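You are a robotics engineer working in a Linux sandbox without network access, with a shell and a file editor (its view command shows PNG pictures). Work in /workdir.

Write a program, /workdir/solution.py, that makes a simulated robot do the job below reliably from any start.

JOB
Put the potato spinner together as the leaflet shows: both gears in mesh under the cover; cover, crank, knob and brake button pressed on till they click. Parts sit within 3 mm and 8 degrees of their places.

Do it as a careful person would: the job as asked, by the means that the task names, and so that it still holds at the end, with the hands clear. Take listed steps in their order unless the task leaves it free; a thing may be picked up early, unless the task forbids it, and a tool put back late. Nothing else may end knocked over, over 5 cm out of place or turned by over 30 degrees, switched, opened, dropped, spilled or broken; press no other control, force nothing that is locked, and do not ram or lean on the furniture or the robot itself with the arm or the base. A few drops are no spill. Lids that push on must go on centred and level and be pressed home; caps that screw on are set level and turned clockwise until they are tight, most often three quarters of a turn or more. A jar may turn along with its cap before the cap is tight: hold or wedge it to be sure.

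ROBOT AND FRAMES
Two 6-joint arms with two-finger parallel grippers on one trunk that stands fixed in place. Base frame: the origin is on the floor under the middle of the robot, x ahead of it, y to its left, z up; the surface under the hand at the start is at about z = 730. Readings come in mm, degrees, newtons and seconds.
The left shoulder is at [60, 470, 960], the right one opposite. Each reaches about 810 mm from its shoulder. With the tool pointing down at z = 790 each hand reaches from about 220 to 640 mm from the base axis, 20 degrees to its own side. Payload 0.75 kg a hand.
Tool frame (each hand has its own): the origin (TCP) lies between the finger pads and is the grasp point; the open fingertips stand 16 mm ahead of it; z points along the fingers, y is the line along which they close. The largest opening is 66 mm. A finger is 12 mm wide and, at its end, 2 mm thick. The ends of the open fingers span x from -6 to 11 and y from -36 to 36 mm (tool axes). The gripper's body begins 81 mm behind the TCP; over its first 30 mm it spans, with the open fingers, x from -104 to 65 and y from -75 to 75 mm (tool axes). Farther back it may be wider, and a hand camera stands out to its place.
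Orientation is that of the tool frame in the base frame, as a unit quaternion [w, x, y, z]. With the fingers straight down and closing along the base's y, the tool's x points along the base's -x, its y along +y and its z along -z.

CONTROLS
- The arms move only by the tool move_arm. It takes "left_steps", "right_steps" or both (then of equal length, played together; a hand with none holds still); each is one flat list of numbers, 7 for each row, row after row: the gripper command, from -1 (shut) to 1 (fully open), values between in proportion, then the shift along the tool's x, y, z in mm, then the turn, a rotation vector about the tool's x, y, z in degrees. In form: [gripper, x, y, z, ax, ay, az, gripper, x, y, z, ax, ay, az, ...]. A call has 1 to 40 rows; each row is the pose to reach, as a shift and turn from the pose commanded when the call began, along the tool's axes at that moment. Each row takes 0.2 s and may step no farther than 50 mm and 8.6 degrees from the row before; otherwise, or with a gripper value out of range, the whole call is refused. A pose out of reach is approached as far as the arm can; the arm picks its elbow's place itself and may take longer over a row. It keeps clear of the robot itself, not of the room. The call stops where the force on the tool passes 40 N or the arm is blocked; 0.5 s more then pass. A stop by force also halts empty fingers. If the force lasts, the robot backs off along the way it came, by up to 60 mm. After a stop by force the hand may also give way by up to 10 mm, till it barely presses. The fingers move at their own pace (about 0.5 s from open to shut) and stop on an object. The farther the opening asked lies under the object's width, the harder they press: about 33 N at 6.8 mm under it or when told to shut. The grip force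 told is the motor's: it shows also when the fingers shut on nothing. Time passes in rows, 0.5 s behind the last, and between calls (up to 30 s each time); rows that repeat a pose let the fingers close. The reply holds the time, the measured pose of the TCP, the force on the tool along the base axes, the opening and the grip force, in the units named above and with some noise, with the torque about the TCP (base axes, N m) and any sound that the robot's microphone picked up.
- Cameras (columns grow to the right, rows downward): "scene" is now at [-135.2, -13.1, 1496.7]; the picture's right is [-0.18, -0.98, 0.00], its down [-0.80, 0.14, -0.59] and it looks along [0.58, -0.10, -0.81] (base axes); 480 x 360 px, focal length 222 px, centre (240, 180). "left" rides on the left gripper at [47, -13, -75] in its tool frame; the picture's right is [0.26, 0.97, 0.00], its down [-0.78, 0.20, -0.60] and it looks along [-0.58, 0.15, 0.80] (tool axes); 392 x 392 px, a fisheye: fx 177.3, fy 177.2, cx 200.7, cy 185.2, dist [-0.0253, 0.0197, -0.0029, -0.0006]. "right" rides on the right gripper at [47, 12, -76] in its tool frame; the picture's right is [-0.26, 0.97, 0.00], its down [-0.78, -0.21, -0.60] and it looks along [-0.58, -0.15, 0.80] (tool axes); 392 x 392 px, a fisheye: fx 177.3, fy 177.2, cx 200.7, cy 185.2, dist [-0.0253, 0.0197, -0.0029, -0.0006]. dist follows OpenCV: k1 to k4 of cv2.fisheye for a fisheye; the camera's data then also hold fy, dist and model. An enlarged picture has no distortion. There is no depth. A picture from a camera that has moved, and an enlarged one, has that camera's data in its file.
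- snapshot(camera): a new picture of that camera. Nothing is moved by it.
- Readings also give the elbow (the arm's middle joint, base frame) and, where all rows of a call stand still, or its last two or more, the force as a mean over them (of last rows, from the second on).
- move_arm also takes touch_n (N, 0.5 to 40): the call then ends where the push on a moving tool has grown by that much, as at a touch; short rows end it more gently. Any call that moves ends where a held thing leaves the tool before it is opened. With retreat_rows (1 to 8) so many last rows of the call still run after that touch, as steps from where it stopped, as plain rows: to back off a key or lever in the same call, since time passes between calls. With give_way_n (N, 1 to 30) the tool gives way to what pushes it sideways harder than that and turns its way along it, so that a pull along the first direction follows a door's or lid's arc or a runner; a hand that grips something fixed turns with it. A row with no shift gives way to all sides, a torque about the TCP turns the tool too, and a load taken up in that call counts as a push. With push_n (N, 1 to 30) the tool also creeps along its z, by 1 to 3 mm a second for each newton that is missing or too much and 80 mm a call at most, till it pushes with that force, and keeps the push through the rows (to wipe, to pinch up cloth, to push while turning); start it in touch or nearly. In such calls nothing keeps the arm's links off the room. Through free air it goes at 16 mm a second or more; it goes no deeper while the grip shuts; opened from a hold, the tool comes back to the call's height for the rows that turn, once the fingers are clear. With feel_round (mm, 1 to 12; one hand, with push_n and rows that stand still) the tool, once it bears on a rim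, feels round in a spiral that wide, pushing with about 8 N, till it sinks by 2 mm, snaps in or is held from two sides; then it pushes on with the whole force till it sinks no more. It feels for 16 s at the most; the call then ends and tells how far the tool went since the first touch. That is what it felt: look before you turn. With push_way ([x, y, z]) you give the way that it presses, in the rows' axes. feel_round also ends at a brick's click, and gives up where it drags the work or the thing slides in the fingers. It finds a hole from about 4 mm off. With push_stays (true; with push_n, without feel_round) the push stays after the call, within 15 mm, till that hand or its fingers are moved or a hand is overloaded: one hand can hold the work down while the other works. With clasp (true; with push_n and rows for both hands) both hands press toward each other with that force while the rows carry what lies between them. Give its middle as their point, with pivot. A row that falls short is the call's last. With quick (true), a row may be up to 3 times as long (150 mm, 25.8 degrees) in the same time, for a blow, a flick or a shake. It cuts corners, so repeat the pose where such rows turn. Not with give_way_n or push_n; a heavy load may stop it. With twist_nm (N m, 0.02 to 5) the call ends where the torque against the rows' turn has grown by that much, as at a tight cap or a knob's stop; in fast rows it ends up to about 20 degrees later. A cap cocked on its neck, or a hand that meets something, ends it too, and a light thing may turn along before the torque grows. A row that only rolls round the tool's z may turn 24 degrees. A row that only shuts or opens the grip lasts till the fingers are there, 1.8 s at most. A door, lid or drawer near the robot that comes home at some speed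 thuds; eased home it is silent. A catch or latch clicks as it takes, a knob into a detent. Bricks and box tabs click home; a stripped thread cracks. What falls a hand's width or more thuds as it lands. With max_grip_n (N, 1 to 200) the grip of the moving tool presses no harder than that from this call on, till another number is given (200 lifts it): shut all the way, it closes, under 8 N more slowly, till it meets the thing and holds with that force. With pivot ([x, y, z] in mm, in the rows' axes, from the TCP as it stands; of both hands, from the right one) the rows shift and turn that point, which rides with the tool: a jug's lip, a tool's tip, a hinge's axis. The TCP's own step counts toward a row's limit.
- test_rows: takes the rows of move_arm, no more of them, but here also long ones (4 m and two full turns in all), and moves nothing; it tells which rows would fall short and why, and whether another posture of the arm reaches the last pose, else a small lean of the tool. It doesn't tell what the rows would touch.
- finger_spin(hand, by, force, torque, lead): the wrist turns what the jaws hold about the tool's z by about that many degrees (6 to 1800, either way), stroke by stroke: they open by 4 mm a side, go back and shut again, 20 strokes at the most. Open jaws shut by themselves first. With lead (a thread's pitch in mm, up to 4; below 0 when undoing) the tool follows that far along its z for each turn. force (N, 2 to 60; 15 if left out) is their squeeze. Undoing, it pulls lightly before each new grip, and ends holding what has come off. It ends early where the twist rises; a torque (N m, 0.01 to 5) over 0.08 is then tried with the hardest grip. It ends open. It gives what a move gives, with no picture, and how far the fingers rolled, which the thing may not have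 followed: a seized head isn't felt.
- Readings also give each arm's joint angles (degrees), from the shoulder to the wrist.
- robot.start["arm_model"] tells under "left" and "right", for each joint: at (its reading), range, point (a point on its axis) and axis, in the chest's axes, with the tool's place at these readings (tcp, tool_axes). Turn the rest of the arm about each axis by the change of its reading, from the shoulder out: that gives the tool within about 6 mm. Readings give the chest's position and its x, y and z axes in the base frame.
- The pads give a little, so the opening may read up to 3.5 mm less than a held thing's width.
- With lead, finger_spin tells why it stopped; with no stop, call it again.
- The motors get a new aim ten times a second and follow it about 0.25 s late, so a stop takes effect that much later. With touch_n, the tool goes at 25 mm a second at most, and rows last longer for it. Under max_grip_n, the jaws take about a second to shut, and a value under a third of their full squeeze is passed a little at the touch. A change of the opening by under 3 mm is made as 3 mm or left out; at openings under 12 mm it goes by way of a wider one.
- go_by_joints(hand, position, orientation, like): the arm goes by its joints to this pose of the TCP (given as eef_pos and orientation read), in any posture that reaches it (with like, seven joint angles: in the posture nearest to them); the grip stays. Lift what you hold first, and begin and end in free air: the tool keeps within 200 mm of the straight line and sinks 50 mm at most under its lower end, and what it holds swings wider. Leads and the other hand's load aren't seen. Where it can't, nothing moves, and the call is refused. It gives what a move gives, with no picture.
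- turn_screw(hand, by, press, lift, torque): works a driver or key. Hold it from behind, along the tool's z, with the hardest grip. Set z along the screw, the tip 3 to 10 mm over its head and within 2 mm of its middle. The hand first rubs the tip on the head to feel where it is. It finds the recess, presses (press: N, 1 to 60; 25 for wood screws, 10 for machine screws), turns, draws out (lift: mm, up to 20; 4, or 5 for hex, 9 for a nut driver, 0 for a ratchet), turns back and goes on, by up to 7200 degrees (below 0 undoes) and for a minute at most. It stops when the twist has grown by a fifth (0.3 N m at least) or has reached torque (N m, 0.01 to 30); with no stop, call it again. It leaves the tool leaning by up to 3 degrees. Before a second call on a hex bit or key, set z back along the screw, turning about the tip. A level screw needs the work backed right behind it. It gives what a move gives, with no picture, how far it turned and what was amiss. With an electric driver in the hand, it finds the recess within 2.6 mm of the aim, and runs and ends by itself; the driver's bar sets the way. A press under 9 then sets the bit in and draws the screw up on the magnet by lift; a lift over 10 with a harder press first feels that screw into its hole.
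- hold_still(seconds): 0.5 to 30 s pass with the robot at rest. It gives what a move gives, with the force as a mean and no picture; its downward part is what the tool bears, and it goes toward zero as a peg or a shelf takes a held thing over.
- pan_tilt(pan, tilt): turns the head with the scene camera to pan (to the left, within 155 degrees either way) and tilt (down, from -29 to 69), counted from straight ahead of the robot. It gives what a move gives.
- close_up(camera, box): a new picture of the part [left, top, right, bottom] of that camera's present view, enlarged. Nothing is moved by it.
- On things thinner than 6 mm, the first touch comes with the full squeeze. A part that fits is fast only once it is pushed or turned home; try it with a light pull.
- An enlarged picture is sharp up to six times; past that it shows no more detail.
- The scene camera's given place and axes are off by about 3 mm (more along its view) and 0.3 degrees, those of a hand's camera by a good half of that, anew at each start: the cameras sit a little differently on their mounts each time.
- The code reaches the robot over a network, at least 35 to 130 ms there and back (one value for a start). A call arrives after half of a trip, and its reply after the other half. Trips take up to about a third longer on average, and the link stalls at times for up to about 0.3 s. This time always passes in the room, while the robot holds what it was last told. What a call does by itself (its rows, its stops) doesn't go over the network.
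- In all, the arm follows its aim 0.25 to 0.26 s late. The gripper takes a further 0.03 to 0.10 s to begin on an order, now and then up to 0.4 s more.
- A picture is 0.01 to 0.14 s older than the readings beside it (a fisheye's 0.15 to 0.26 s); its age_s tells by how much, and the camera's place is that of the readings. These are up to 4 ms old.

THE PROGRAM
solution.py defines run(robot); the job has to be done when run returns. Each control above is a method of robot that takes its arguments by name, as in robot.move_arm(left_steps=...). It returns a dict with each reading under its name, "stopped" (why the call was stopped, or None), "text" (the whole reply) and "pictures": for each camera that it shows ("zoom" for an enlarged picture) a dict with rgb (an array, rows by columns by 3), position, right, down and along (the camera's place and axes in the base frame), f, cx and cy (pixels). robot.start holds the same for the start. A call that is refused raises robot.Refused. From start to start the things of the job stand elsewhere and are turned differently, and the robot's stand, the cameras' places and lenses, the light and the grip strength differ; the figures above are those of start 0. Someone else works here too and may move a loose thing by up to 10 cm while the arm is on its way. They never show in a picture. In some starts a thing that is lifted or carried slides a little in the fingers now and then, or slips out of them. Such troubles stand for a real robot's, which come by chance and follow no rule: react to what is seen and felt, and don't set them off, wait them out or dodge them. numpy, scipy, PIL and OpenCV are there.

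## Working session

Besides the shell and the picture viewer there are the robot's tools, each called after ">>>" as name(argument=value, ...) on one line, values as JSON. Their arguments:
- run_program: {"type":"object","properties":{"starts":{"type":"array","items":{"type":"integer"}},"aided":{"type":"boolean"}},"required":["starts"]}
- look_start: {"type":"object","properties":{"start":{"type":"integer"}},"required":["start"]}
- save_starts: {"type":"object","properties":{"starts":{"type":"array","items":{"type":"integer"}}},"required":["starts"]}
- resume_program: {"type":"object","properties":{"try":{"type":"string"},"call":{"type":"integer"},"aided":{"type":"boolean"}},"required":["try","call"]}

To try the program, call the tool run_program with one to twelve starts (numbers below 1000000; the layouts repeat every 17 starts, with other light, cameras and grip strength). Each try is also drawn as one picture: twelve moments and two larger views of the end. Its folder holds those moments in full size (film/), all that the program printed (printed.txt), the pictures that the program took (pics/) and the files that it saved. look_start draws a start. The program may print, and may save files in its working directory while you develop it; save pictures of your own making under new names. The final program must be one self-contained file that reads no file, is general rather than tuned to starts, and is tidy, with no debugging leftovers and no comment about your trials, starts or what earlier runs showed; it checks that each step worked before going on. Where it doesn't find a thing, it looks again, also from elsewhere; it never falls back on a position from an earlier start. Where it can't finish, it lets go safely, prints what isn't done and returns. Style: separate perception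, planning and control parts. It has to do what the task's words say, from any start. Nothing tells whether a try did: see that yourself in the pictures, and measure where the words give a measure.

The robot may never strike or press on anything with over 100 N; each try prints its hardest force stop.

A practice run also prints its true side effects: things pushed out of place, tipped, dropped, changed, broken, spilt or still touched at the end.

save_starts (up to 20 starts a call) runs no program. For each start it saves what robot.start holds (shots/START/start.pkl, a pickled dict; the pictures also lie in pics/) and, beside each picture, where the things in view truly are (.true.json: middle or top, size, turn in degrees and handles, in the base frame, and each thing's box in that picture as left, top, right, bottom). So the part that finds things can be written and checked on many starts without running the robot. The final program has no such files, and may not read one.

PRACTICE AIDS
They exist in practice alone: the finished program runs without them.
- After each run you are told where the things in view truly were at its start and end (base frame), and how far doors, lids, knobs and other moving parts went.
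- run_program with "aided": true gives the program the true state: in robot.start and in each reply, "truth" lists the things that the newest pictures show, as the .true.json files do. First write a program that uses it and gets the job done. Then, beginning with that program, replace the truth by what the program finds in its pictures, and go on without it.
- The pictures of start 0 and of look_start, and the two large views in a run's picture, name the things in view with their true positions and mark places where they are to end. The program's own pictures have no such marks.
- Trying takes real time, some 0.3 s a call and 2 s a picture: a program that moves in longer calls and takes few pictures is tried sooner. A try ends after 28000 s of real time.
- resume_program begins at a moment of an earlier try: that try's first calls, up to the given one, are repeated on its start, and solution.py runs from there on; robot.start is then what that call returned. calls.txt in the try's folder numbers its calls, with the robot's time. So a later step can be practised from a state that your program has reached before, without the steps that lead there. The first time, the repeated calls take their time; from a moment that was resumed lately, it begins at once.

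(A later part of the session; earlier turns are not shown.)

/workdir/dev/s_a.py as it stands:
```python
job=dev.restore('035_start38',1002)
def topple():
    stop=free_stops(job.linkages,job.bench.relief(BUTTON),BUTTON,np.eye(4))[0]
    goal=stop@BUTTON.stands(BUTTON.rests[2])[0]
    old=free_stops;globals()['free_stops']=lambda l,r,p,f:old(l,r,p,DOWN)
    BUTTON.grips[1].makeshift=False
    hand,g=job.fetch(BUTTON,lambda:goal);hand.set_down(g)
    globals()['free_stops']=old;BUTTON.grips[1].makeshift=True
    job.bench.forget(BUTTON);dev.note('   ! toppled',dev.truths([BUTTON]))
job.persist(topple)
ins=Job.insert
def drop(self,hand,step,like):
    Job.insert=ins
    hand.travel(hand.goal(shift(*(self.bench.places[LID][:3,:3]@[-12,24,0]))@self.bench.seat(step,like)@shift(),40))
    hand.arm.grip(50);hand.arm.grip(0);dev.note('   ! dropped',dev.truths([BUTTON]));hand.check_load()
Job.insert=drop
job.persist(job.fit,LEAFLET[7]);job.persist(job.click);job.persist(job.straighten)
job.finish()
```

```bash
cd /workdir; cat src/k_job.py
```

```text
from j_hand import *
# ============================================================================
# Control: the job
# ============================================================================

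ATTEMPTS = 6
TOUR = [(0, 10), (70, 0), (-70, 0), (0, 30), (0, 0), (40, 30), (-40, 20)]
LOOKOUTS = [(270, 300), (270, 90), (270, -90), (270, -300), (500, -300), (500, -100), (500, 100), (500, 300)]


class Stuck(Exception):
    """The job cannot go on."""


class Job:
    def __init__(self, robot):
        self.bench, self.sounds, self.scene = Bench(), [], Camera(robot, "scene")
        self.hands = {side: Hand(robot, side, self.bench, self.sounds) for side in ("left", "right")}
        self.linkages = {side: hand.arm.linkage for side, hand in self.hands.items()}
        self.bench.table = Table(np.array([hand.arm.tool[:3, 3] for hand in self.hands.values()]), np.zeros((0, 2)), self.scene.lens.eye)
        self.clicked, self.fixed, self.site, self.whim = [], [BASKET, LID], None, 0.0

    def run(self):
        self.persist(self.calibrate)
        self.persist(self.make_room)
        for step in LEAFLET:
            self.persist(self.fit, step)
            if step.spot:
                self.persist(self.click)
            dev.checkpoint(self, step)  # dev
        self.persist(self.straighten)

    def persist(self, action, *arguments):
        """Looks round and does something; after a setback, frees the hands and begins it again in another way."""
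        for attempt in range(ATTEMPTS):
            self.whim = 0.8 * attempt
            try:
                self.free_hands()
                self.look_round()
                return action(*arguments)
            except Setback as setback:
                print("Setback: %s." % setback)
                dev.setback(self, setback)  # dev
                reason = str(setback)
        raise Stuck(reason)

    def hand(self, side):
        """One hand, with the other one out of its way."""
        for other, hand in self.hands.items():
            if other != side:
                hand.park()
        return self.hands[side]

    def free_hands(self):
        """Puts back what a hand still holds, and parks both arms."""
        for hand in self.hands.values():
            if hand.load and hand.arm.gap < 1.2:
                hand.load = None
            if hand.arm.tool[2, 3] < TABLE + 190:
                hand.arm.rise(25)
            if hand.load:
                hand.set_down(hand.source, looking=False)
            hand.arm.tip = shift(*FINGERTIP)
            hand.park()

    # Looking ----------------------------------------------------------------

    def look_round(self):
        """Checks that the parts stand where they were, and finds those that do not."""
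        bench = self.bench
        view = self.scene.close_up(np.array([[x, y, TABLE] for x in (220, 720) for y in (-480, 480)]), 10)
        dev.overview(self, view)  # dev
        first = not bench.places
        for part in SEARCH_ORDER:
            if part is bench.top or part not in bench.built:
                self.look_for(self.scene, view, part)
        if first and bench.places:
            kit = np.concatenate([apply(frame, part.skin) for part, frame in bench.things()])
            bench.table = Table(kit, bare_table(view, kit), view.eye)
        dev.surveyed(self)  # dev

    def look_for(self, camera, view, part):
        bench, known = self.bench, self.bench.places.get(part)
        thing, others = bench.whole(part), bench.others(*bench.group(part))
        if known is not None and known[2, 3] > TABLE + 50 and part not in bench.built:
            return
        points = prospects(view, thing, others)
        if known is not None:
            middle = apply(known, thing.shape.middle)
            if view.hidden(apply(known, thing.skin), others).mean() > 0.3 or any(length((point - middle)[:2]) < 16 for point in points):
                return
            points.append(np.r_[middle[:2], TABLE])
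        frame = find(camera, thing, points, others)
        if frame is not None:
            rest = min(thing.rests, key=lambda rest: length(rest[2, :3] - frame[2, :3]))
            frame = settled(frame, raised(rest, TABLE))
            bench.note(part, part.twin(frame, known) if known is not None and frame[2, 2] > 0.5 else frame, 5.0)
        elif part not in bench.built:
            bench.forget(part)

    def seek(self, part, *first):
        """Makes sure that a part's place is known, if need be by looking over the table with the hands' cameras."""
        for x, y in (*first, *LOOKOUTS):
            if part in self.bench.places:
                return
            hand = self.hand("left" if y > 0 else "right")
            tool = vantage(hand.arm.linkage, self.bench.relief(), (x, y, TABLE), 190, roll=30 * self.whim)
            if tool is not None:
                hand.travel(tool)
                self.look_for(hand.camera, hand.camera.snapshot(), part)
        if part not in self.bench.places:
            raise Setback("the %s is nowhere to be seen" % part.name)

    def seek_on_spinner(self, hand, step):
        """Looks for a part that may have dropped onto the lid, from where the hand is."""
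        bench, part, lid = self.bench, step.part, self.bench.places[LID]
        points = prospects(hand.camera.snapshot(), part, bench.others(), lid[2, 3])
        points = [point for point in points if length(point - lid[:3, 3]) < LID.radius]
        frame = find(hand.camera, part, [apply(bench.seat(step), part.shape.middle * [1, 1, 0]), *points], bench.others())
        if frame is not None:
            bench.places[part] = frame

    def calibrate(self):
        """Each hand looks at the parts near it from several sides, to learn how far its readings are off."""
        bench = self.bench
        for side, linkage in self.linkages.items():
            hand = self.hand(side)
            near = sorted(bench.places, key=lambda part: length(bench.places[part][:3, 3] - linkage.shoulder))
            plain = [part for part in near if part in (LID, COVER, LARGE_GEAR)][:1]
            parts = plain * 3 + [part for part in near if part not in [*plain, BOWL]][:3] + [BOWL]
            for part, (roll, tilt) in list(zip(parts, TOUR))[len(hand.camera.sightings):]:
                if part in bench.places:
                    middle = apply(bench.places[part], part.shape.middle)
                    tool = vantage(linkage, bench.relief(), middle, 70 + 0.6 * part.radius, roll, tilt)
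                    if tool is not None:
                        hand.travel(tool)
                        hand.sight(part, 14, 6)

    # Moving parts -----------------------------------------------------------

    def fetch(self, part, goal, coming=(), to_seat=False):
        """Brings a part into a hand that can set it at a goal or, if other things are `coming`, aside for now."""
        bench = self.bench
        for _ in range(6):
            self.seek(part)
            later = Relief([*bench.things(part), *coming], bench.table) if coming else None
            move = next_move(self.linkages, part, bench.places[part], goal(), bench.relief(part), self.whim, later)
            dev.planned(part, move)  # dev
            if move is None:
                raise Setback("there is no way to get hold of the %s" % part.name)
            hand = self.hand(move.side)
            if move.final and to_seat:
                hand.travel(raised(move.goal @ move.hold, 50))
                hand.sight_base(part)
            if hand.pick(part, move):
                if move.final:
                    return hand, move.goal
                hand.set_down(move.goal)
        raise Setback("the %s does not come to hand" % part.name)

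    def make_room(self):
        """Chooses where to build, clears that site and sets the bowl there."""
        bench = self.bench
        for part in PARTS:
            self.seek(part)
        if self.site is None:
            point = best_site(self.linkages, bench.relief(), bench.places, self.fixed)
            self.site = shift(*point) @ turn(z=easiest_heading(self.linkages, bench.places, point))
        dev.note('SITE', self.site[:2, 3], heading(self.site[:3, 0]))  # dev
        plan = seats(self.site)
        for part in PARTS[3:]:
            spinner = [(other, plan[other]) for other in PARTS[:PARTS.index(part)]]
            if part not in self.fixed and in_the_way(self.linkages, bench.table, part, bench.places[part], spinner):
                if self.whim > 2:
                    self.fixed.append(part)
                    self.site = None
                    raise Setback("the %s cannot be moved aside" % part.name)
                hand, goal = self.fetch(part, lambda: plan[part], spinner)
                hand.set_down(goal)
        if length((bench.places[BOWL] - self.site)[:2, 3]) > 15:
            self.free_hands()
            self.look_round()
            hand, goal = self.fetch(BOWL, lambda: self.site)
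            hand.set_down(goal)
        bench.note(BOWL, pose([*bench.places[BOWL][:2, 3], TABLE], self.site[:3, :3]))

    # Putting together -------------------------------------------------------

    def fit(self, step):
        """Sets a part on its seat, and checks that it sits there. A part that is lost may be on its seat or near it."""
        bench, heard = self.bench, len(self.sounds)
        if step.part not in bench.places and LID in bench.built:
            seat = bench.seat(step)[:3, 3]
            hand = self.hand(min(self.hands, key=lambda side: length(seat - self.linkages[side].shoulder)))
            if self.review(hand, step, roll=wrap(110 * self.whim, 240)):
                return
            self.seek_on_spinner(hand, step)
        elif self.whim > 1 and step.part in bench.places and bench.places[step.part][2, 3] < TABLE + 50 and step.part.colour:
            self.seek(step.part, apply(bench.forget(step.part), step.part.shape.middle)[:2])
        hand, like = self.fetch(step.part, lambda: bench.seat(step), to_seat=True)
        self.insert(hand, step, like)
        hand.let_go()
        if not self.review(hand, step, roll=hand.arm.joints[5]):
            raise Setback("the %s is not on its seat" % step.part.name)
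        if "snap" in self.sounds[heard:]:
            self.clicked.append(step.part)

    def insert(self, hand, step, like):
        """Lowers the load onto its seat. Where it does not go on, it is lifted and aimed anew."""
        bench, arm, part = self.bench, hand.arm, step.part
        hand.travel(hand.goal(bench.seat(step, like), step.entry + (100 if part is BASKET else 45)))
        hand.sight_load()
        if np.isinf(trouble(arm.linkage, bench.relief(), hand.goal(bench.seat(step, like))[None], min(WIDEST, arm.gap + 14), 30)[0]):
            raise Setback("the %s sits askew in the fingers" % part.name)
        for _ in range(3):
            if not arm.lower(hand.goal(bench.seat(step, like), step.entry + 11)):
                hand.check_load()
                raise Setback("something is in the way of the %s" % part.name)
            if LID in bench.built:
                hand.sight(LID)
            hand.sight_load()
            seat = bench.seat(step, like)
            arm.work_in(hand.goal(seat), step.entry, 1.5 if part.period else 0.0)
            hand.sight_load()
            miss = difference(hand.carried, seat)
            dev.note('   INSERTED', part.name, miss.round(1))  # dev
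            if miss[2] < SEATED:
                return
            arm.ease()
            arm.rise(step.entry + 15 - miss[2])
        raise Setback("the %s does not go on" % part.name)

    def review(self, hand, step, roll):
        """Tells whether a part is seen on its seat; if so, it counts as built."""
        bench, part = self.bench, step.part
        bench.places[part] = bench.seat(step)
        tool = vantage(hand.arm.linkage, bench.relief(), apply(bench.places[part], part.shape.middle), 65 + 0.5 * part.radius, roll)
        hand.travel(raised(hand.arm.tool, 30) if tool is None else tool)
        if part is KNOB:
            hand.sight_base(part)
            bench.places[part] = bench.seat(step)
        bench.built.append(part)
        top, level = bench.top, seats(shift(z=TABLE))[bench.top]
        whole = hand.locate(bench.whole(top), bench.places[top], bench.others(*bench.built), 6, 6)
        if whole.score > LOCKED:
            bench.refine(top, whole.frame)
        seat = bench.places[part]
        fit = whole if part is top else hand.locate(part, seat, bench.others(part), 4, 6)
        found = part.twin(fit.frame, seat)
        miss = difference(found, settled(seat, level) if part is top else seat)
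        dev.reviewed(self, step, miss)  # dev
        bench.note(top, settled(bench.places[top], level))
        if fit.score > LOCKED + 0.05 and length(miss[:2]) < 3.5 and abs(miss[2]) < SEATED and length(miss[3:5]) < 5:
            bench.places[part] = bench.places[part] @ turn(z=miss[5])
            return True
        bench.built.remove(part)
        bench.forget(part)
        if part is top and fit.score > LOCKED:
            bench.places[part] = found
        return False

    def click(self):
        """Presses home what has not clicked yet. When a fit is heard to come undone, the earlier ones are pressed again."""
        steps = [step for step in LEAFLET if step.spot and step.part in self.bench.built]
        for step in steps:
            for most in (26, 33, 36):
                if step.part not in self.clicked and self.press(step, most):
                    self.clicked.append(step.part)
        while "pop" in self.sounds:
            self.sounds.remove("pop")
            any(self.press(step, 26) for step in steps)

    def press(self, step, most):
        """Presses on a part with the tips of the shut fingers, with at most this force. Tells whether it clicked."""
        bench = self.bench
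        point, relief = apply(bench.places[step.part], step.spot), bench.relief()
        pokes = {side: poke(linkage, relief, point) for side, linkage in self.linkages.items()}
        side = min(pokes, key=lambda side: pokes[side][2])
        (tool, corner, cost), hand = pokes[side], self.hand(side)
        dev.note('POKE', step.part.name, side, cost)  # dev
        if np.isinf(cost):
            raise Setback("no hand gets at the %s" % step.part.name)
        arm, heard = hand.arm, len(self.sounds)
        hand.travel(raised(tool, 45))
        hand.sight_base(step.part)
        tool = shift(*(apply(bench.places[step.part], step.spot) - point)) @ tool
        arm.grip(0)
        arm.tip = corner
        arm.lower(raised(tool, 9))
        arm.touch_down(tool, 1.5, steer=False)
        way, total = -UP - step.slant * bench.places[step.base][:3, 0], 0.0
        while "snap" not in self.sounds[heard:] and length(arm.force) < most and arm.miss(tool)[2] < 6 and total < 1.8 * most:
            total += 2.5
            if not arm.lean(2.5 * way):
                total = 0.0
                break
            dev.descending(arm, arm.miss(tool))  # dev
        arm.lean(-(total + 3) * way)
        arm.rise(30)
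        arm.tip = shift(*FINGERTIP)
        bench.note(LID, settled(bench.places[LID], bench.anchors[LID][0]))
        return "snap" in self.sounds[heard:]

    def straighten(self):
        """Turns the crank till it points straight outward, by shutting the fingers on the knob where that is to go."""
        bench, last = self.bench, np.inf

        def aim():
            angle = twist(bench.places[LID], bench.places[CRANK])
            hub = levelled(bench.places[CRANK])
            return angle, hub @ turn(z=-np.clip(angle, -15, 15)) @ inverse(bench.places[CRANK]) @ bench.places[KNOB]

        while True:
            costs = {side: trouble(linkage, bench.relief(KNOB), aim()[1] @ STRADDLE.holds, WIDEST, HOVER)
                     for side, linkage in self.linkages.items()}
            side = min(costs, key=lambda side: costs[side].min())
            hand, hold = self.hand(side), STRADDLE.holds[costs[side].argmin()]
            hand.travel(raised(aim()[1] @ hold, 40))
            hand.sight_base(KNOB)
            angle, knob = aim()
            dev.note('STRAIGHTEN', side, round(angle, 1), dev.truths([LID, CRANK]))  # dev
            if abs(angle) < 2 or last - 0.5 < abs(angle) < 4:
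                return
            if abs(angle) > last - 0.5 or np.isinf(costs[side].min()):
                raise Setback("the crank does not turn outward")
            if hand.arm.lower(knob @ hold):
                hand.arm.grip(STRADDLE.width - 2)
                hand.arm.grip(STRADDLE.opening)
                change = knob @ inverse(bench.places[KNOB])
                bench.places.update({part: change @ bench.places[part] for part in (CRANK, KNOB)})
            hand.arm.rise(30)
            last = abs(angle)

    def finish(self):
        """Leaves the hands empty and clear, and prints what is not done."""
        for _ in range(3):
            try:
                self.free_hands()
                break
            except Setback as setback:
                print("Setback: %s." % setback)
        undone = ["the %s is not on" % step.part.name for step in LEAFLET if step.part not in self.bench.built]
        undone += ["the %s was not heard to click" % step.part.name for step in LEAFLET
                   if step.spot and step.part in self.bench.built and step.part not in self.clicked]
        print("Not done: %s." % "; ".join(undone) if undone else "The spinner is together.")


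def run(robot):
    job = Job(robot)
    try:
        job.run()
    except Stuck as reason:
        print("Giving up: %s." % reason)
    job.finish()
```

```bash
cd /workdir; cat src/h_arm.py src/j_hand.py
```

```text
import re
from e_linkage import *
from f_space import *
import hooks as dev  # dev
# ============================================================================
# Control: one arm
# ============================================================================

WAIST_PLAY = 0.2
GAIN, BAND = 0.5, 0.5
FRICTION = 2200.0
SEATED = 6.0
STIFFNESS = np.array([0.75, 3.5, 3.5, 0.18, 0.65, 0.18])


class Setback(Exception):
    """A step did not work out, and has to be begun again."""


class Arm:
    """Moves one arm. Its joints read a little off (`offsets`) and stick, so that they trail their aim (`lag`)."""

    def __init__(self, robot, side, sounds):
        self.robot, self.side, self.sounds = robot, side, sounds
        self.linkage = Linkage(robot.start, side)
        self.offsets, self.lag, self.opening = np.zeros(6), np.zeros(6), WIDEST
        self.tip = shift(*FINGERTIP)
        self.read(robot.start)

    def read(self, reply):
        w, x, y, z = reply[self.side + "_orientation"]
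        self.reading = pose(reply[self.side + "_eef_pos"], Rotation.from_quat([x, y, z, w]).as_matrix())
        self.joints = self.linkage.joints(self.reading)
        self.force = np.array(reply.get(self.side + "_mean force", reply[self.side + "_contact_force"]))
        self.gap = reply[self.side + "_finger_gap"]
        self.sounds += re.findall("snap|pop", str(reply.get("heard")))
        self.reply = reply  # dev

    @property
    def tool(self):
        return self.linkage.tool(self.joints + self.offsets)

    @property
    def bearing(self):
        """The upward force on the tool, beyond what the joints' friction can feign."""
        return self.force[2] - FRICTION / length((self.reading[:3, 3] - self.linkage.shoulder)[:2])

    def send(self, changes, rests=1):
        """One call, whose rows change the joints' aim by so much. Tells whether it ran to its end."""
        before, aim = self.joints, self.joints + self.lag
        steps = inverse(self.linkage.tool(aim)) @ self.linkage.tool(aim + np.array([*changes, *[changes[-1]] * rests]))
        rows = [[2 * self.opening / WIDEST - 1, *step[:3, 3], *rotation_vector(step)] for step in steps]
        try:
            reply = self.robot.move_arm(**{self.side + "_steps": [float(value) for value in np.ravel(rows)]})
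        except self.robot.Refused as refusal:
            raise Setback("a move was refused: %s" % refusal)
        self.read(reply)
        self.lag = np.zeros(6) if reply["stopped"] else self.lag + changes[-1] + before - self.joints
        dev.moved(self)  # dev
        return not reply["stopped"]

    def grip(self, opening):
        self.opening = float(np.clip(opening, 0, WIDEST))
        self.send([np.zeros(6)], rests=3)

    def follow(self, path):
        """Moves smoothly through a list of true joint angles."""
        path = np.array([self.joints, *(np.array(path) - self.offsets)])
        dense = np.concatenate([np.linspace(a, b, 12, endpoint=False) for a, b in zip(path, path[1:])] + [path[-1:]])
        tools = self.linkage.tool(dense)
        steps = np.array([difference(b, a) for a, b in zip(tools, tools[1:])])
        effort = np.max([np.linalg.norm(steps[:, :3], axis=1) / 28, np.linalg.norm(steps[:, 3:], axis=1) / 5,
                         np.abs(np.diff(dense, axis=0)).max(axis=1) / 7], axis=0)
        spent = np.r_[0, np.cumsum(effort + 1e-9)]
        count = int(np.ceil(spent[-1])) + 1
        share = np.linspace(0, 1, count + 1)[1:]
        share -= 0.5 * np.sin(2 * np.pi * share) / (2 * np.pi)
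        rows = np.column_stack([np.interp(share * spent[-1], spent, column) for column in dense.T])
        origin = path[0]
        for first in range(0, count, 20):
            chunk = rows[first:first + 20]
            if not self.send(chunk - origin, rests=int(first + 20 >= count)):
                return False
            origin = chunk[-1]
        self.lag = np.clip(self.lag, -2.5, 2.5)
        return True

    def miss(self, tool):
        """How far the working point is from where it would be with the tool at a pose, and the turn that is left."""
        return difference(tool @ self.tip, self.tool @ self.tip)

    def correct(self, tool, drop=0.0):
        """One small step: part of the way to the vertical line through a pose, and `drop` mm down."""
        miss, aim = self.miss(tool), self.joints + self.lag
        aside = miss[:2] * (GAIN if length(miss[:2]) < 2 else 0.8)
        turned = miss[3:] * np.clip(1 - BAND / (length(miss[3:]) + 1e-9), 0, 0.8)
        moved = nudged(self.linkage.tool(aim) @ self.tip, np.r_[aside, -drop, turned]) @ inverse(self.tip)
        change = self.linkage.joints(moved) - aim
        self.lag[0] = np.clip(self.lag[0], -WAIST_PLAY, WAIST_PLAY)
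        if abs(change[0]) > 0.02:
            change[0] += np.sign(change[0]) * WAIST_PLAY - self.lag[0]
        count = int(np.ceil(max(np.abs(change).max() / 2, abs(drop) / 8, 1)))
        return self.send([change * (row + 1) / count for row in range(count)])

    def lower(self, tool, tolerance=0.8):
        """Comes down the vertical line to a pose. Tells whether it got there without meeting anything."""
        for attempt in range(40):
            miss = self.miss(tool)
            height = -miss[2]
            aside = length(miss[:2]) + max(0.0, length(miss[3:]) - 0.8) - attempt / 30 + min(height, 0) / 2
            if height < 0.8 and aside < tolerance:
                break
            drop = min(height, max(2.5, height / 2.5)) if aside < tolerance + height / 5 else 0.0
            if not self.correct(tool, max(drop, 0)) or self.bearing > 7:
                return False
        return True

    def touch_down(self, tool, force, gate=np.inf, steer=True):
        """Comes down toward a pose in small steps, till something bears the tool with this force or it is well past.
        It slows down `gate` mm above the pose as long as it is not well aimed, and gives way to what guides it."""
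        for attempt in range(60):
            miss = self.miss(tool)
            dev.descending(self, miss)  # dev
            if miss[2] > 9 or attempt and self.bearing > force:
                break
            guided = not steer or attempt and self.bearing > 0.5
            if guided:
                tool = shift(*-miss[:2]) @ tool
            waiting = not guided and 0 < -miss[2] - gate < 4.5 and length(miss[:2]) > 0.7 + attempt / 40
            if not self.correct(tool, 0.7 if waiting else 2.5):
                break

    def stir(self, radius, angle):
        """Takes the working point round and back, and rocks it about the vertical, with the push that it has."""
        aim, rows = self.joints + self.lag, []
        for share in np.linspace(0, np.pi, 17)[1:]:
            aside = radius * min(1.0, 2.5 * np.sin(share)) * np.array([np.cos(3 * share), np.sin(3 * share)])
            step = np.r_[aside, 0, 0, 0, angle * np.sin(2 * share)]
            rows.append(self.linkage.joints(nudged(self.linkage.tool(aim) @ self.tip, step) @ inverse(self.tip)) - aim)
        self.send(rows)

    def work_in(self, tool, entry, angle):
        """Lowers the load to a pose, with which it engages `entry` mm above. Where it catches, it is stirred till it sinks."""
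        self.touch_down(tool, 4.0, gate=entry)
        for radius in (2.0, 3.0, 4.0):
            height = -self.miss(tool)[2]
            if height < SEATED:
                break
            self.stir(radius, angle * radius)
            miss = self.miss(tool)
            dev.note('   stirred', miss.round(1), self.force.round(0))  # dev
            if -miss[2] < height - 1.5:
                tool = nudged(tool @ self.tip, -miss * [1, 1, 0, 0, 0, 1]) @ inverse(self.tip)
            if self.bearing < 4:
                self.touch_down(tool, 4.0)

    def rise(self, height):
        """Goes straight up. The shoulder sticks the longest, so its aim leads until it gives."""
        start, joints = self.tool, self.joints
        for lead in (0.9, 0.4, 0.4, 0.4, 0.4, 0.4, 0.4, 0.4):
            if self.joints[1] < joints[1] - 0.1:
                break
            self.send([np.array([0, -lead, 0, 0, 0, 0])], rests=0)
        done = 0.0
        while done < height:
            step = min(5 + done, height - done)
            self.correct(within_reach(self.linkage, raised(start, done)), -step)
            done += step

    def ease(self):
        """Takes the push off what the tool touches, by aiming at where it is."""
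        self.send([-self.lag])

    def lean(self, force):
        """Changes the aim so that the working point presses with this much more force, a vector in N."""
        points = (self.linkage.tool(self.joints + np.r_[np.zeros((1, 6)), np.eye(6) / 100]) @ self.tip)[:, :3, 3]
        change = np.degrees(points[1:] - points[0]) / 10 @ force / STIFFNESS
        count = int(np.ceil(np.abs(change).max() / 1.5))
        return self.send([change * (row + 1) / count for row in range(count)], rests=2)
from g_survey import *
from h_arm import *
from i_plan import *
# ============================================================================
# Perception: what is known of the things on the table
# ============================================================================


def settled(frame, like):
    """The pose at the height and tilt of another one."""
    return pose([*frame[:2, 3], like[2, 3]], rotation(twist(like, frame) * UP) @ like[:3, :3])


class Bench:
    """`places` are as they were last seen. `anchors` are where things rest on the level, for the cameras to learn from."""

    def __init__(self):
        self.places, self.anchors, self.built, self.table = {}, {}, [BOWL], None

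    @property
    def top(self):
        """The part by which the spinner, as far as it is built, is best seen."""
        return self.built[:3][-1]

    def note(self, part, frame, spread=40.0):
        """The part has come to rest at a new place, which is known within `spread` mm."""
        self.refine(part, frame)
        self.anchors[part] = frame, spread

    def refine(self, part, frame):
        if part in self.built and part in self.places:
            change = frame @ inverse(self.places[part])
            self.places.update({other: change @ self.places[other] for other in self.built})
        self.places[part] = frame

    def forget(self, part):
        self.anchors.pop(part, None)
        return self.places.pop(part, None)

    def things(self, *without):
        return [(part, frame) for part, frame in self.places.items() if part not in without]

    def relief(self, *without):
        return Relief(self.things(*without), self.table)

    def others(self, *without):
        return [(part.shape, frame) for part, frame in self.things(*without) if part is not BOWL]

    def group(self, part):
        return self.built if part in self.built else [part]

    def whole(self, part):
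        """The part with what shows of all that is built together with it, as one thing."""
        if part not in self.built[1:]:
            return part
        lofts = {other: other.shape.lofts for other in self.built}
        if LID in lofts:
            lofts.update({BOWL: (), BASKET: SPINDLE.lofts})
        if COVER in lofts:
            lofts.update({BASKET: (), SMALL_GEAR: (), LARGE_GEAR: GEAR_POST})
        return self.joined(part, lofts)

    def joined(self, part, lofts):
        """One thing, with the frame of a part, from the lofts of several."""
        into = inverse(self.places[part])
        shape = Shape(*[apply(into @ self.places[other], rings) for other in lofts for rings in lofts[other]])
        return Part(part.name, shape, part.period, [], rests=[seats(np.eye(4))[part]])

    def seat(self, step, like=None):
        """Where a part belongs now; of its twin poses, the one most like another."""
        seat = levelled(self.places[step.base] @ step.seat)
        if step.part is LARGE_GEAR:
            seat = seat @ turn(z=-wrap(twist(seat, self.places[SMALL_GEAR]), SMALL_GEAR.pitch) / 2)
        return seat if like is None else step.part.twin(seat, like)


# ============================================================================
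# Control: a hand, which is an arm with its camera and what it holds
# ============================================================================

LOCKED = 0.45


class Hand:
    def __init__(self, robot, side, bench, sounds):
        self.arm, self.bench = Arm(robot, side, sounds), bench
        self.camera = HandCamera(robot, self.arm)
        self.load, self.grasp, self.source = None, None, None

    @property
    def carried(self):
        return self.arm.tool @ self.grasp

    def goal(self, frame, height=0.0):
        """The tool's pose that has the load so far above a pose."""
        return raised(frame, height) @ inverse(self.grasp)

    def travel(self, tool):
        riders = np.r_[GRIPPER, finger_shape(WIDEST).skin(10.0)]
        if self.load:
            riders = np.r_[riders, apply(self.grasp, self.load.skin)]
        else:
            self.arm.opening = WIDEST
        if not self.arm.follow(route(self.arm.linkage, self.bench.relief(), self.arm.tool, tool, riders)):
            self.check_load()
            raise Setback("the arm met something on its way")
        if length(self.arm.miss(tool)[:3]) > 30:
            raise Setback("the arm fell short")

    def park(self):
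        shoulder = self.arm.linkage.shoulder
        home = shift(*shoulder) @ shift(260, 20 * np.sign(shoulder[1]), 70) @ DOWN
        if length(self.arm.miss(home)[:3]) > 30:
            self.travel(home)

    def locate(self, thing, frame, others, radius, twists, lean=0.0):
        """The fit of a thing that stands within `radius` mm and `twists` degrees of a pose, and may `lean` by some degrees."""
        doubt, round_ = self.camera.doubt, thing.looks_round(frame)
        angles = [0] if round_ else sorted(np.arange(-twists, twists + 1, 6), key=abs)
        guesses = [nudged(frame, np.r_[np.zeros(5), angle]) for angle in angles]
        view = self.camera.close_up(np.concatenate([apply(guess, thing.shape.points) for guess in guesses]), radius + 3 * doubt + 2)
        others = others + ([(self.load.shape, self.carried)] if self.load else [])
        prior = leeway(radius + 2, 2 * doubt, doubt + lean, 0.1 if round_ else min(twists / 2 + 3, 10))
        fit = polished(search(view, thing.shape, guesses, radius + 3 * doubt, prior, others), thing.shape, frame, prior, others)
        fit = Fit(view, thing.shape, keyed(view, thing, fit.frame, others) if twists else fit.frame, prior, others, reach=4)
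        if thing.colour:
            fit.score *= min(1.0, 0.6 + colour_share(fit, thing, apply(fit.frame, thing.skin), others))
        dev.located(self, thing, frame, view, fit, others)  # dev
        return fit

    def sight(self, part, radius=4.0, twists=0.0):
        """Finds a part, with all that is built together with it, near its known place. Returns how far off it was."""
        bench, frame = self.bench, self.bench.places[part]
        fit = self.locate(bench.whole(part), frame, bench.others(*bench.group(part)), radius, twists)
        if fit.score < LOCKED:
            if part not in bench.built:
                bench.forget(part)
            raise Setback("the %s is not where it was" % part.name)
        found = fit.frame
        if part in bench.anchors:
            anchor, doubt = bench.anchors[part][0], self.camera.doubt
            if length((found - anchor)[:2, 3]) > 8 + 4 * doubt or abs(twist(anchor, found)) > 10 + doubt:
                bench.anchors[part] = settled(found, anchor), 40.0
            found = self.camera.learn(fit, *bench.anchors[part]) @ found
            dev.learnt(self, found)  # dev
        bench.refine(part, found)
        return difference(found, frame)

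    def sight_turn(self, part):
        """The large gear and the crank turn freely, so each is looked at on its own for which way it points."""
        bench, frame = self.bench, self.bench.places[part]
        lofts = {part: GEAR_POST if part is LARGE_GEAR else part.shape.lofts}
        if KNOB in bench.built:
            lofts[KNOB] = KNOB.shape.lofts
        for twists in (12, part.period / 2):
            fit = self.locate(bench.joined(part, lofts), frame, bench.others(*lofts), 3, twists, 2.5 * (KNOB in lofts))
            if fit.score > LOCKED + 0.1 and length((fit.frame - frame)[:2, 3]) < 5:
                change = frame @ turn(z=wrap(twist(frame, fit.frame), part.period)) @ inverse(frame)
                bench.places.update({each: change @ bench.places[each] for each in lofts})
                return
        raise Setback("the %s cannot be made out" % part.name)

    def sight_base(self, part):
        """Finds the spinner, with all that bears on where a part belongs."""
        self.sight(self.bench.top, 8, 6)
        if part in (CRANK, KNOB):
            self.sight_turn(CRANK if CRANK in self.bench.built else LARGE_GEAR)

    def sight_load(self, radius=2.0):
        """Finds how the part sits in the fingers, unless they hide it. Returns how far it has slid since the last time."""
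        self.check_load()
        part, frame, others = self.load, self.carried, self.bench.others()
        view = self.camera.close_up(apply(frame, part.shape.points), radius + 6)
        if view.hidden(apply(frame, part.skin)).mean() > 0.85:
            return 0.0
        prior = leeway(radius + 1, radius + 1, radius, radius + 1 if part.period else 0.2, frame[:3, 2])
        fit = max((search(view, shape, [frame], radius, prior, others, level=False) for shape in part.held), key=lambda fit: fit.score)
        if fit.score < 0.7:
            wide = search_in_grip(view, part.held[-1], self.arm.tool, frame, prior / 4, others)
            fit = wide if wide.score > fit.score + 0.04 else fit
        dev.held(self, view, fit)  # dev
        if fit.score < LOCKED:
            raise Setback("the %s has slipped in the fingers" % part.name)
        self.grasp = self.arm.tip = inverse(self.arm.tool) @ fit.frame
        return length(apply(fit.frame @ inverse(frame), apply(self.arm.tool, FINGERTIP)) - apply(self.arm.tool, FINGERTIP))

    def check_load(self):
        if self.load and self.arm.gap < 1.2:
            name = self.load.name
            self.load, self.arm.tip = None, shift(*FINGERTIP)
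            raise Setback("the %s has fallen out of the fingers" % name)

    def pick(self, part, move):
        """Takes a part. Tells whether it stood as the move expects; if not, it is left there."""
        arm, bench = self.arm, self.bench
        twin = inverse(bench.places[part]) @ move.source
        self.travel(raised(move.source @ move.hold, HOVER))
        change = self.sight(part, 12, 12)
        if length(change[:2]) > 12 or length(change[3:]) > 10:
            return False
        arm.opening = move.grip.opening
        arm.lower(raised(bench.places[part] @ twin @ move.hold, 22), tolerance=1.0)
        self.sight(part)
        tool = bench.places[part] @ twin @ move.hold
        arm.lower(tool)
        dev.note('   down', difference(tool, arm.tool).round(1), arm.force.round(0))  # dev
        miss = arm.miss(tool)
        if max(length(miss[:2]), -miss[2]) > 4.5:
            bench.table.snags.append(tool)
            raise Setback("the fingers do not get round the %s" % part.name)
        arm.ease()
        arm.grip(0)
        dev.note('   gap', arm.gap)  # dev
        if arm.gap < 1.2 or abs(arm.gap + 1 - move.grip.width) > 4.5:
            arm.grip(move.grip.opening)
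            raise Setback("the fingers have no proper hold on the %s" % part.name)
        self.load, self.source = part, bench.forget(part) @ twin
        self.grasp = inverse(arm.tool) @ self.source
        arm.rise(20)
        if self.sight_load() > 10:
            raise Setback("the %s has slid too far in the fingers" % part.name)
        return True

    def let_go(self):
        """Opens the fingers and lifts them clear. Returns where the load was left."""
        frame = self.carried
        self.arm.ease()
        self.arm.grip(self.arm.gap + 15)
        self.load, self.arm.tip = None, shift(*FINGERTIP)
        self.arm.rise(35)
        return frame

    def set_down(self, frame, looking=True):
        """Sets the load down on the table."""
        part = self.load
        self.travel(self.goal(frame, 30))
        if looking:
            self.sight_load()
        self.arm.lower(self.goal(frame, 8), tolerance=2.0)
        self.arm.touch_down(self.goal(frame), 2.0)
        self.check_load()
        self.bench.note(part, settled(self.let_go(), frame))
```

```bash
cd /workdir; python dev/build.py dev; wc solution.py; cat dev/build.py; cat dev/lg.sh; cat dev/st.py
```

```text
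  1978  11660 100481 solution.py
"build.py [dev]: concatenates src into solution.py; with 'dev' the logging lines stay in"
import re,sys
ORDER='a_geometry d0_rig b_shapes d_parts c_fit g_sight g_survey e_linkage f_space i_plan h_arm j_hand k_job'.split()
import os
dev='dev' in sys.argv;body=[];imports=set()
for n in ORDER:
    if not os.path.exists('/workdir/src/%s.py'%n):continue
    lines=[]
    for l in open('/workdir/src/%s.py'%n).read().split('\n'):
        if re.match(r'from [a-z]0?_\w+ import \*',l) or l.startswith('import hooks'):continue
        if re.match(r'(import|from) ',l):imports.add(l);continue
        if l.endswith('# dev') and not dev:continue
        lines.append(l)
    body.append('\n'.join(lines).strip('\n'))
std=sorted(i for i in imports if i.split()[1] in('re','copy','itertools','contextlib'));rest=sorted(imports-set(std),key=lambda l:(l.startswith('from'),l))
head=open('/workdir/src/header.txt').read()+'\n'+'\n'.join(std)+'\n\n'+'\n'.join(rest)+'\n\n'
text=head+'\n\n\n'.join(body)+'\n'
if dev:
    text='import os;os.environ["OMP_NUM_THREADS"]=os.environ["OPENBLAS_NUM_THREADS"]="1"\n'+text+'''
import sys,types;sys.path.insert(0,'/workdir/dev');cv2.setNumThreads(1)
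_m=types.ModuleType('whole');_m.__dict__.update(globals())
for _n in %r+['whole']:sys.modules[_n]=_m
for _v in list(globals().values()):
    if isinstance(_v,type) and _v.__module__==__name__:_v.__module__='whole'
import hooks as dev,rec,traceback
_run=run
def run(robot):
    dev.R=rec.Rec(robot)
    try:%s
    except Exception:rec.P(traceback.format_exc());raise
    finally:dev.close()
'''%(ORDER,'exec(open(%r).read(),globals())'%os.path.abspath(sys.argv[2]) if len(sys.argv)>2 else '_run(dev.R)')
open('/workdir/solution.py','w').write(text)
#!/bin/bash
# lg.sh RUN [from to]: the log, in short or between two calls
f=$(ls -d /workdir/runs/$1|tail -1)/out.txt
if [ -z "$2" ]; then grep -E '^(MOVE|SETBACK|SITE|END|POKE|Trace|  File|\w+Error)|INSERTED|REVIEW|STRAIGHTEN|stirred|   !|MISSING' $f | sed -E 's/ \|\| .*//; s/(REVIEW [a-z ]+\[[^]]*\]).*/\1/; s/^(END [0-9]+ t [0-9]+ cpu [0-9]+).*/\1/; s/tilt/t/g; s/ +/ /g' | cut -c1-170
else awk -v a=$2 -v b=$3 '{n=$1; if($1=="."||$1=="!"||$1=="SETBACK")n=$2; if(n~/^[0-9]+$/)c=n+0; if(c>=a&&c<=b)print}' $f | grep -v "${4:-^      ->\|   OFF}" | sed -E 's/tilt/t/g; s/ +/ /g' | cut -c1-${W:-200}; fi
"st.py RUN: statistics of a batch"
import sys,glob,re,numpy as np,collections
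np.set_printoptions(precision=1,suppress=True,linewidth=200)
num=lambda s:np.array([float(x) for x in s.split()])
ins=collections.defaultdict(list);held=collections.defaultdict(list);rev=collections.defaultdict(list);gate=collections.defaultdict(list);down=collections.defaultdict(list)
ENTRY={'basket':10,'lid':21,'small gear':13,'large gear':18.8,'cover':15.5,'crank':12,'knob':16.8,'brake button':9.55}
for f in sorted(glob.glob('/workdir/runs/%s_*/out.txt'%sys.argv[1])):
    first=False;desc=[]
    for l in open(f):
        m=re.match(r'MOVE ([a-z ]+?) (left|right)',l)
        if m:part=m[1]
        m=re.match(r'\s+down \[(.*?)\]',l)
        if m:down[part].append(num(m[1]))
        if l.startswith('   gap'):first=True
        m=re.match(r'\d+ . held ([a-z ]+) v\d+ score (\S+).* d \[(.*?)\]',l)
        if m:
            if first:held[m[1]].append(np.r_[float(m[2])*10,num(m[3])])
            first=False
        m=re.match(r'\s+\. \d+ \[(.*?)\]',l)
        if m:desc.append(num(m[1]))
        elif 'INSERTED' not in l and 'held' not in l and '!' not in l:desc=[]
        m=re.match(r'\s+INSERTED ([a-z ]+) \[(.*?)\]',l)
        if m:
            ins[m[1]].append(num(m[2]));d=[x for x in desc if -x[2]<ENTRY[m[1]]+1]
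            if d:gate[m[1]].append(np.hypot(*d[0][:2]))
            desc=[]
        m=re.match(r'\s+REVIEW ([a-z ]+) \[(.*?)\]',l)
        if m:rev[m[1]].append(num(m[2]))
for p in ENTRY:
    h=np.array(held[p]);i=np.array(ins[p]);ok=i[i[:,2]<5];r=np.array(rev[p]);d=np.array(down[p])
    print('%-12s'%p,'n',len(i),'fail',len(i)-len(ok),'score',np.percentile(h[:,0],[0,50]),'held dz %.1f+-%.1f'%(h[:,3].mean(),h[:,3].std()),'dxy max %.1f'%np.hypot(h[:,1],h[:,2]).max(),'ins z %.1f+-%.1f'%(ok[:,2].mean(),ok[:,2].std()),'rev z %.1f+-%.1f'%(r[:,2].mean(),r[:,2].std()),'down z',np.percentile(d[:,2],[0,50,100]),'xy %.1f'%np.hypot(d[:,0],d[:,1]).max())
    print('     gate',np.sort(gate[p]))
```

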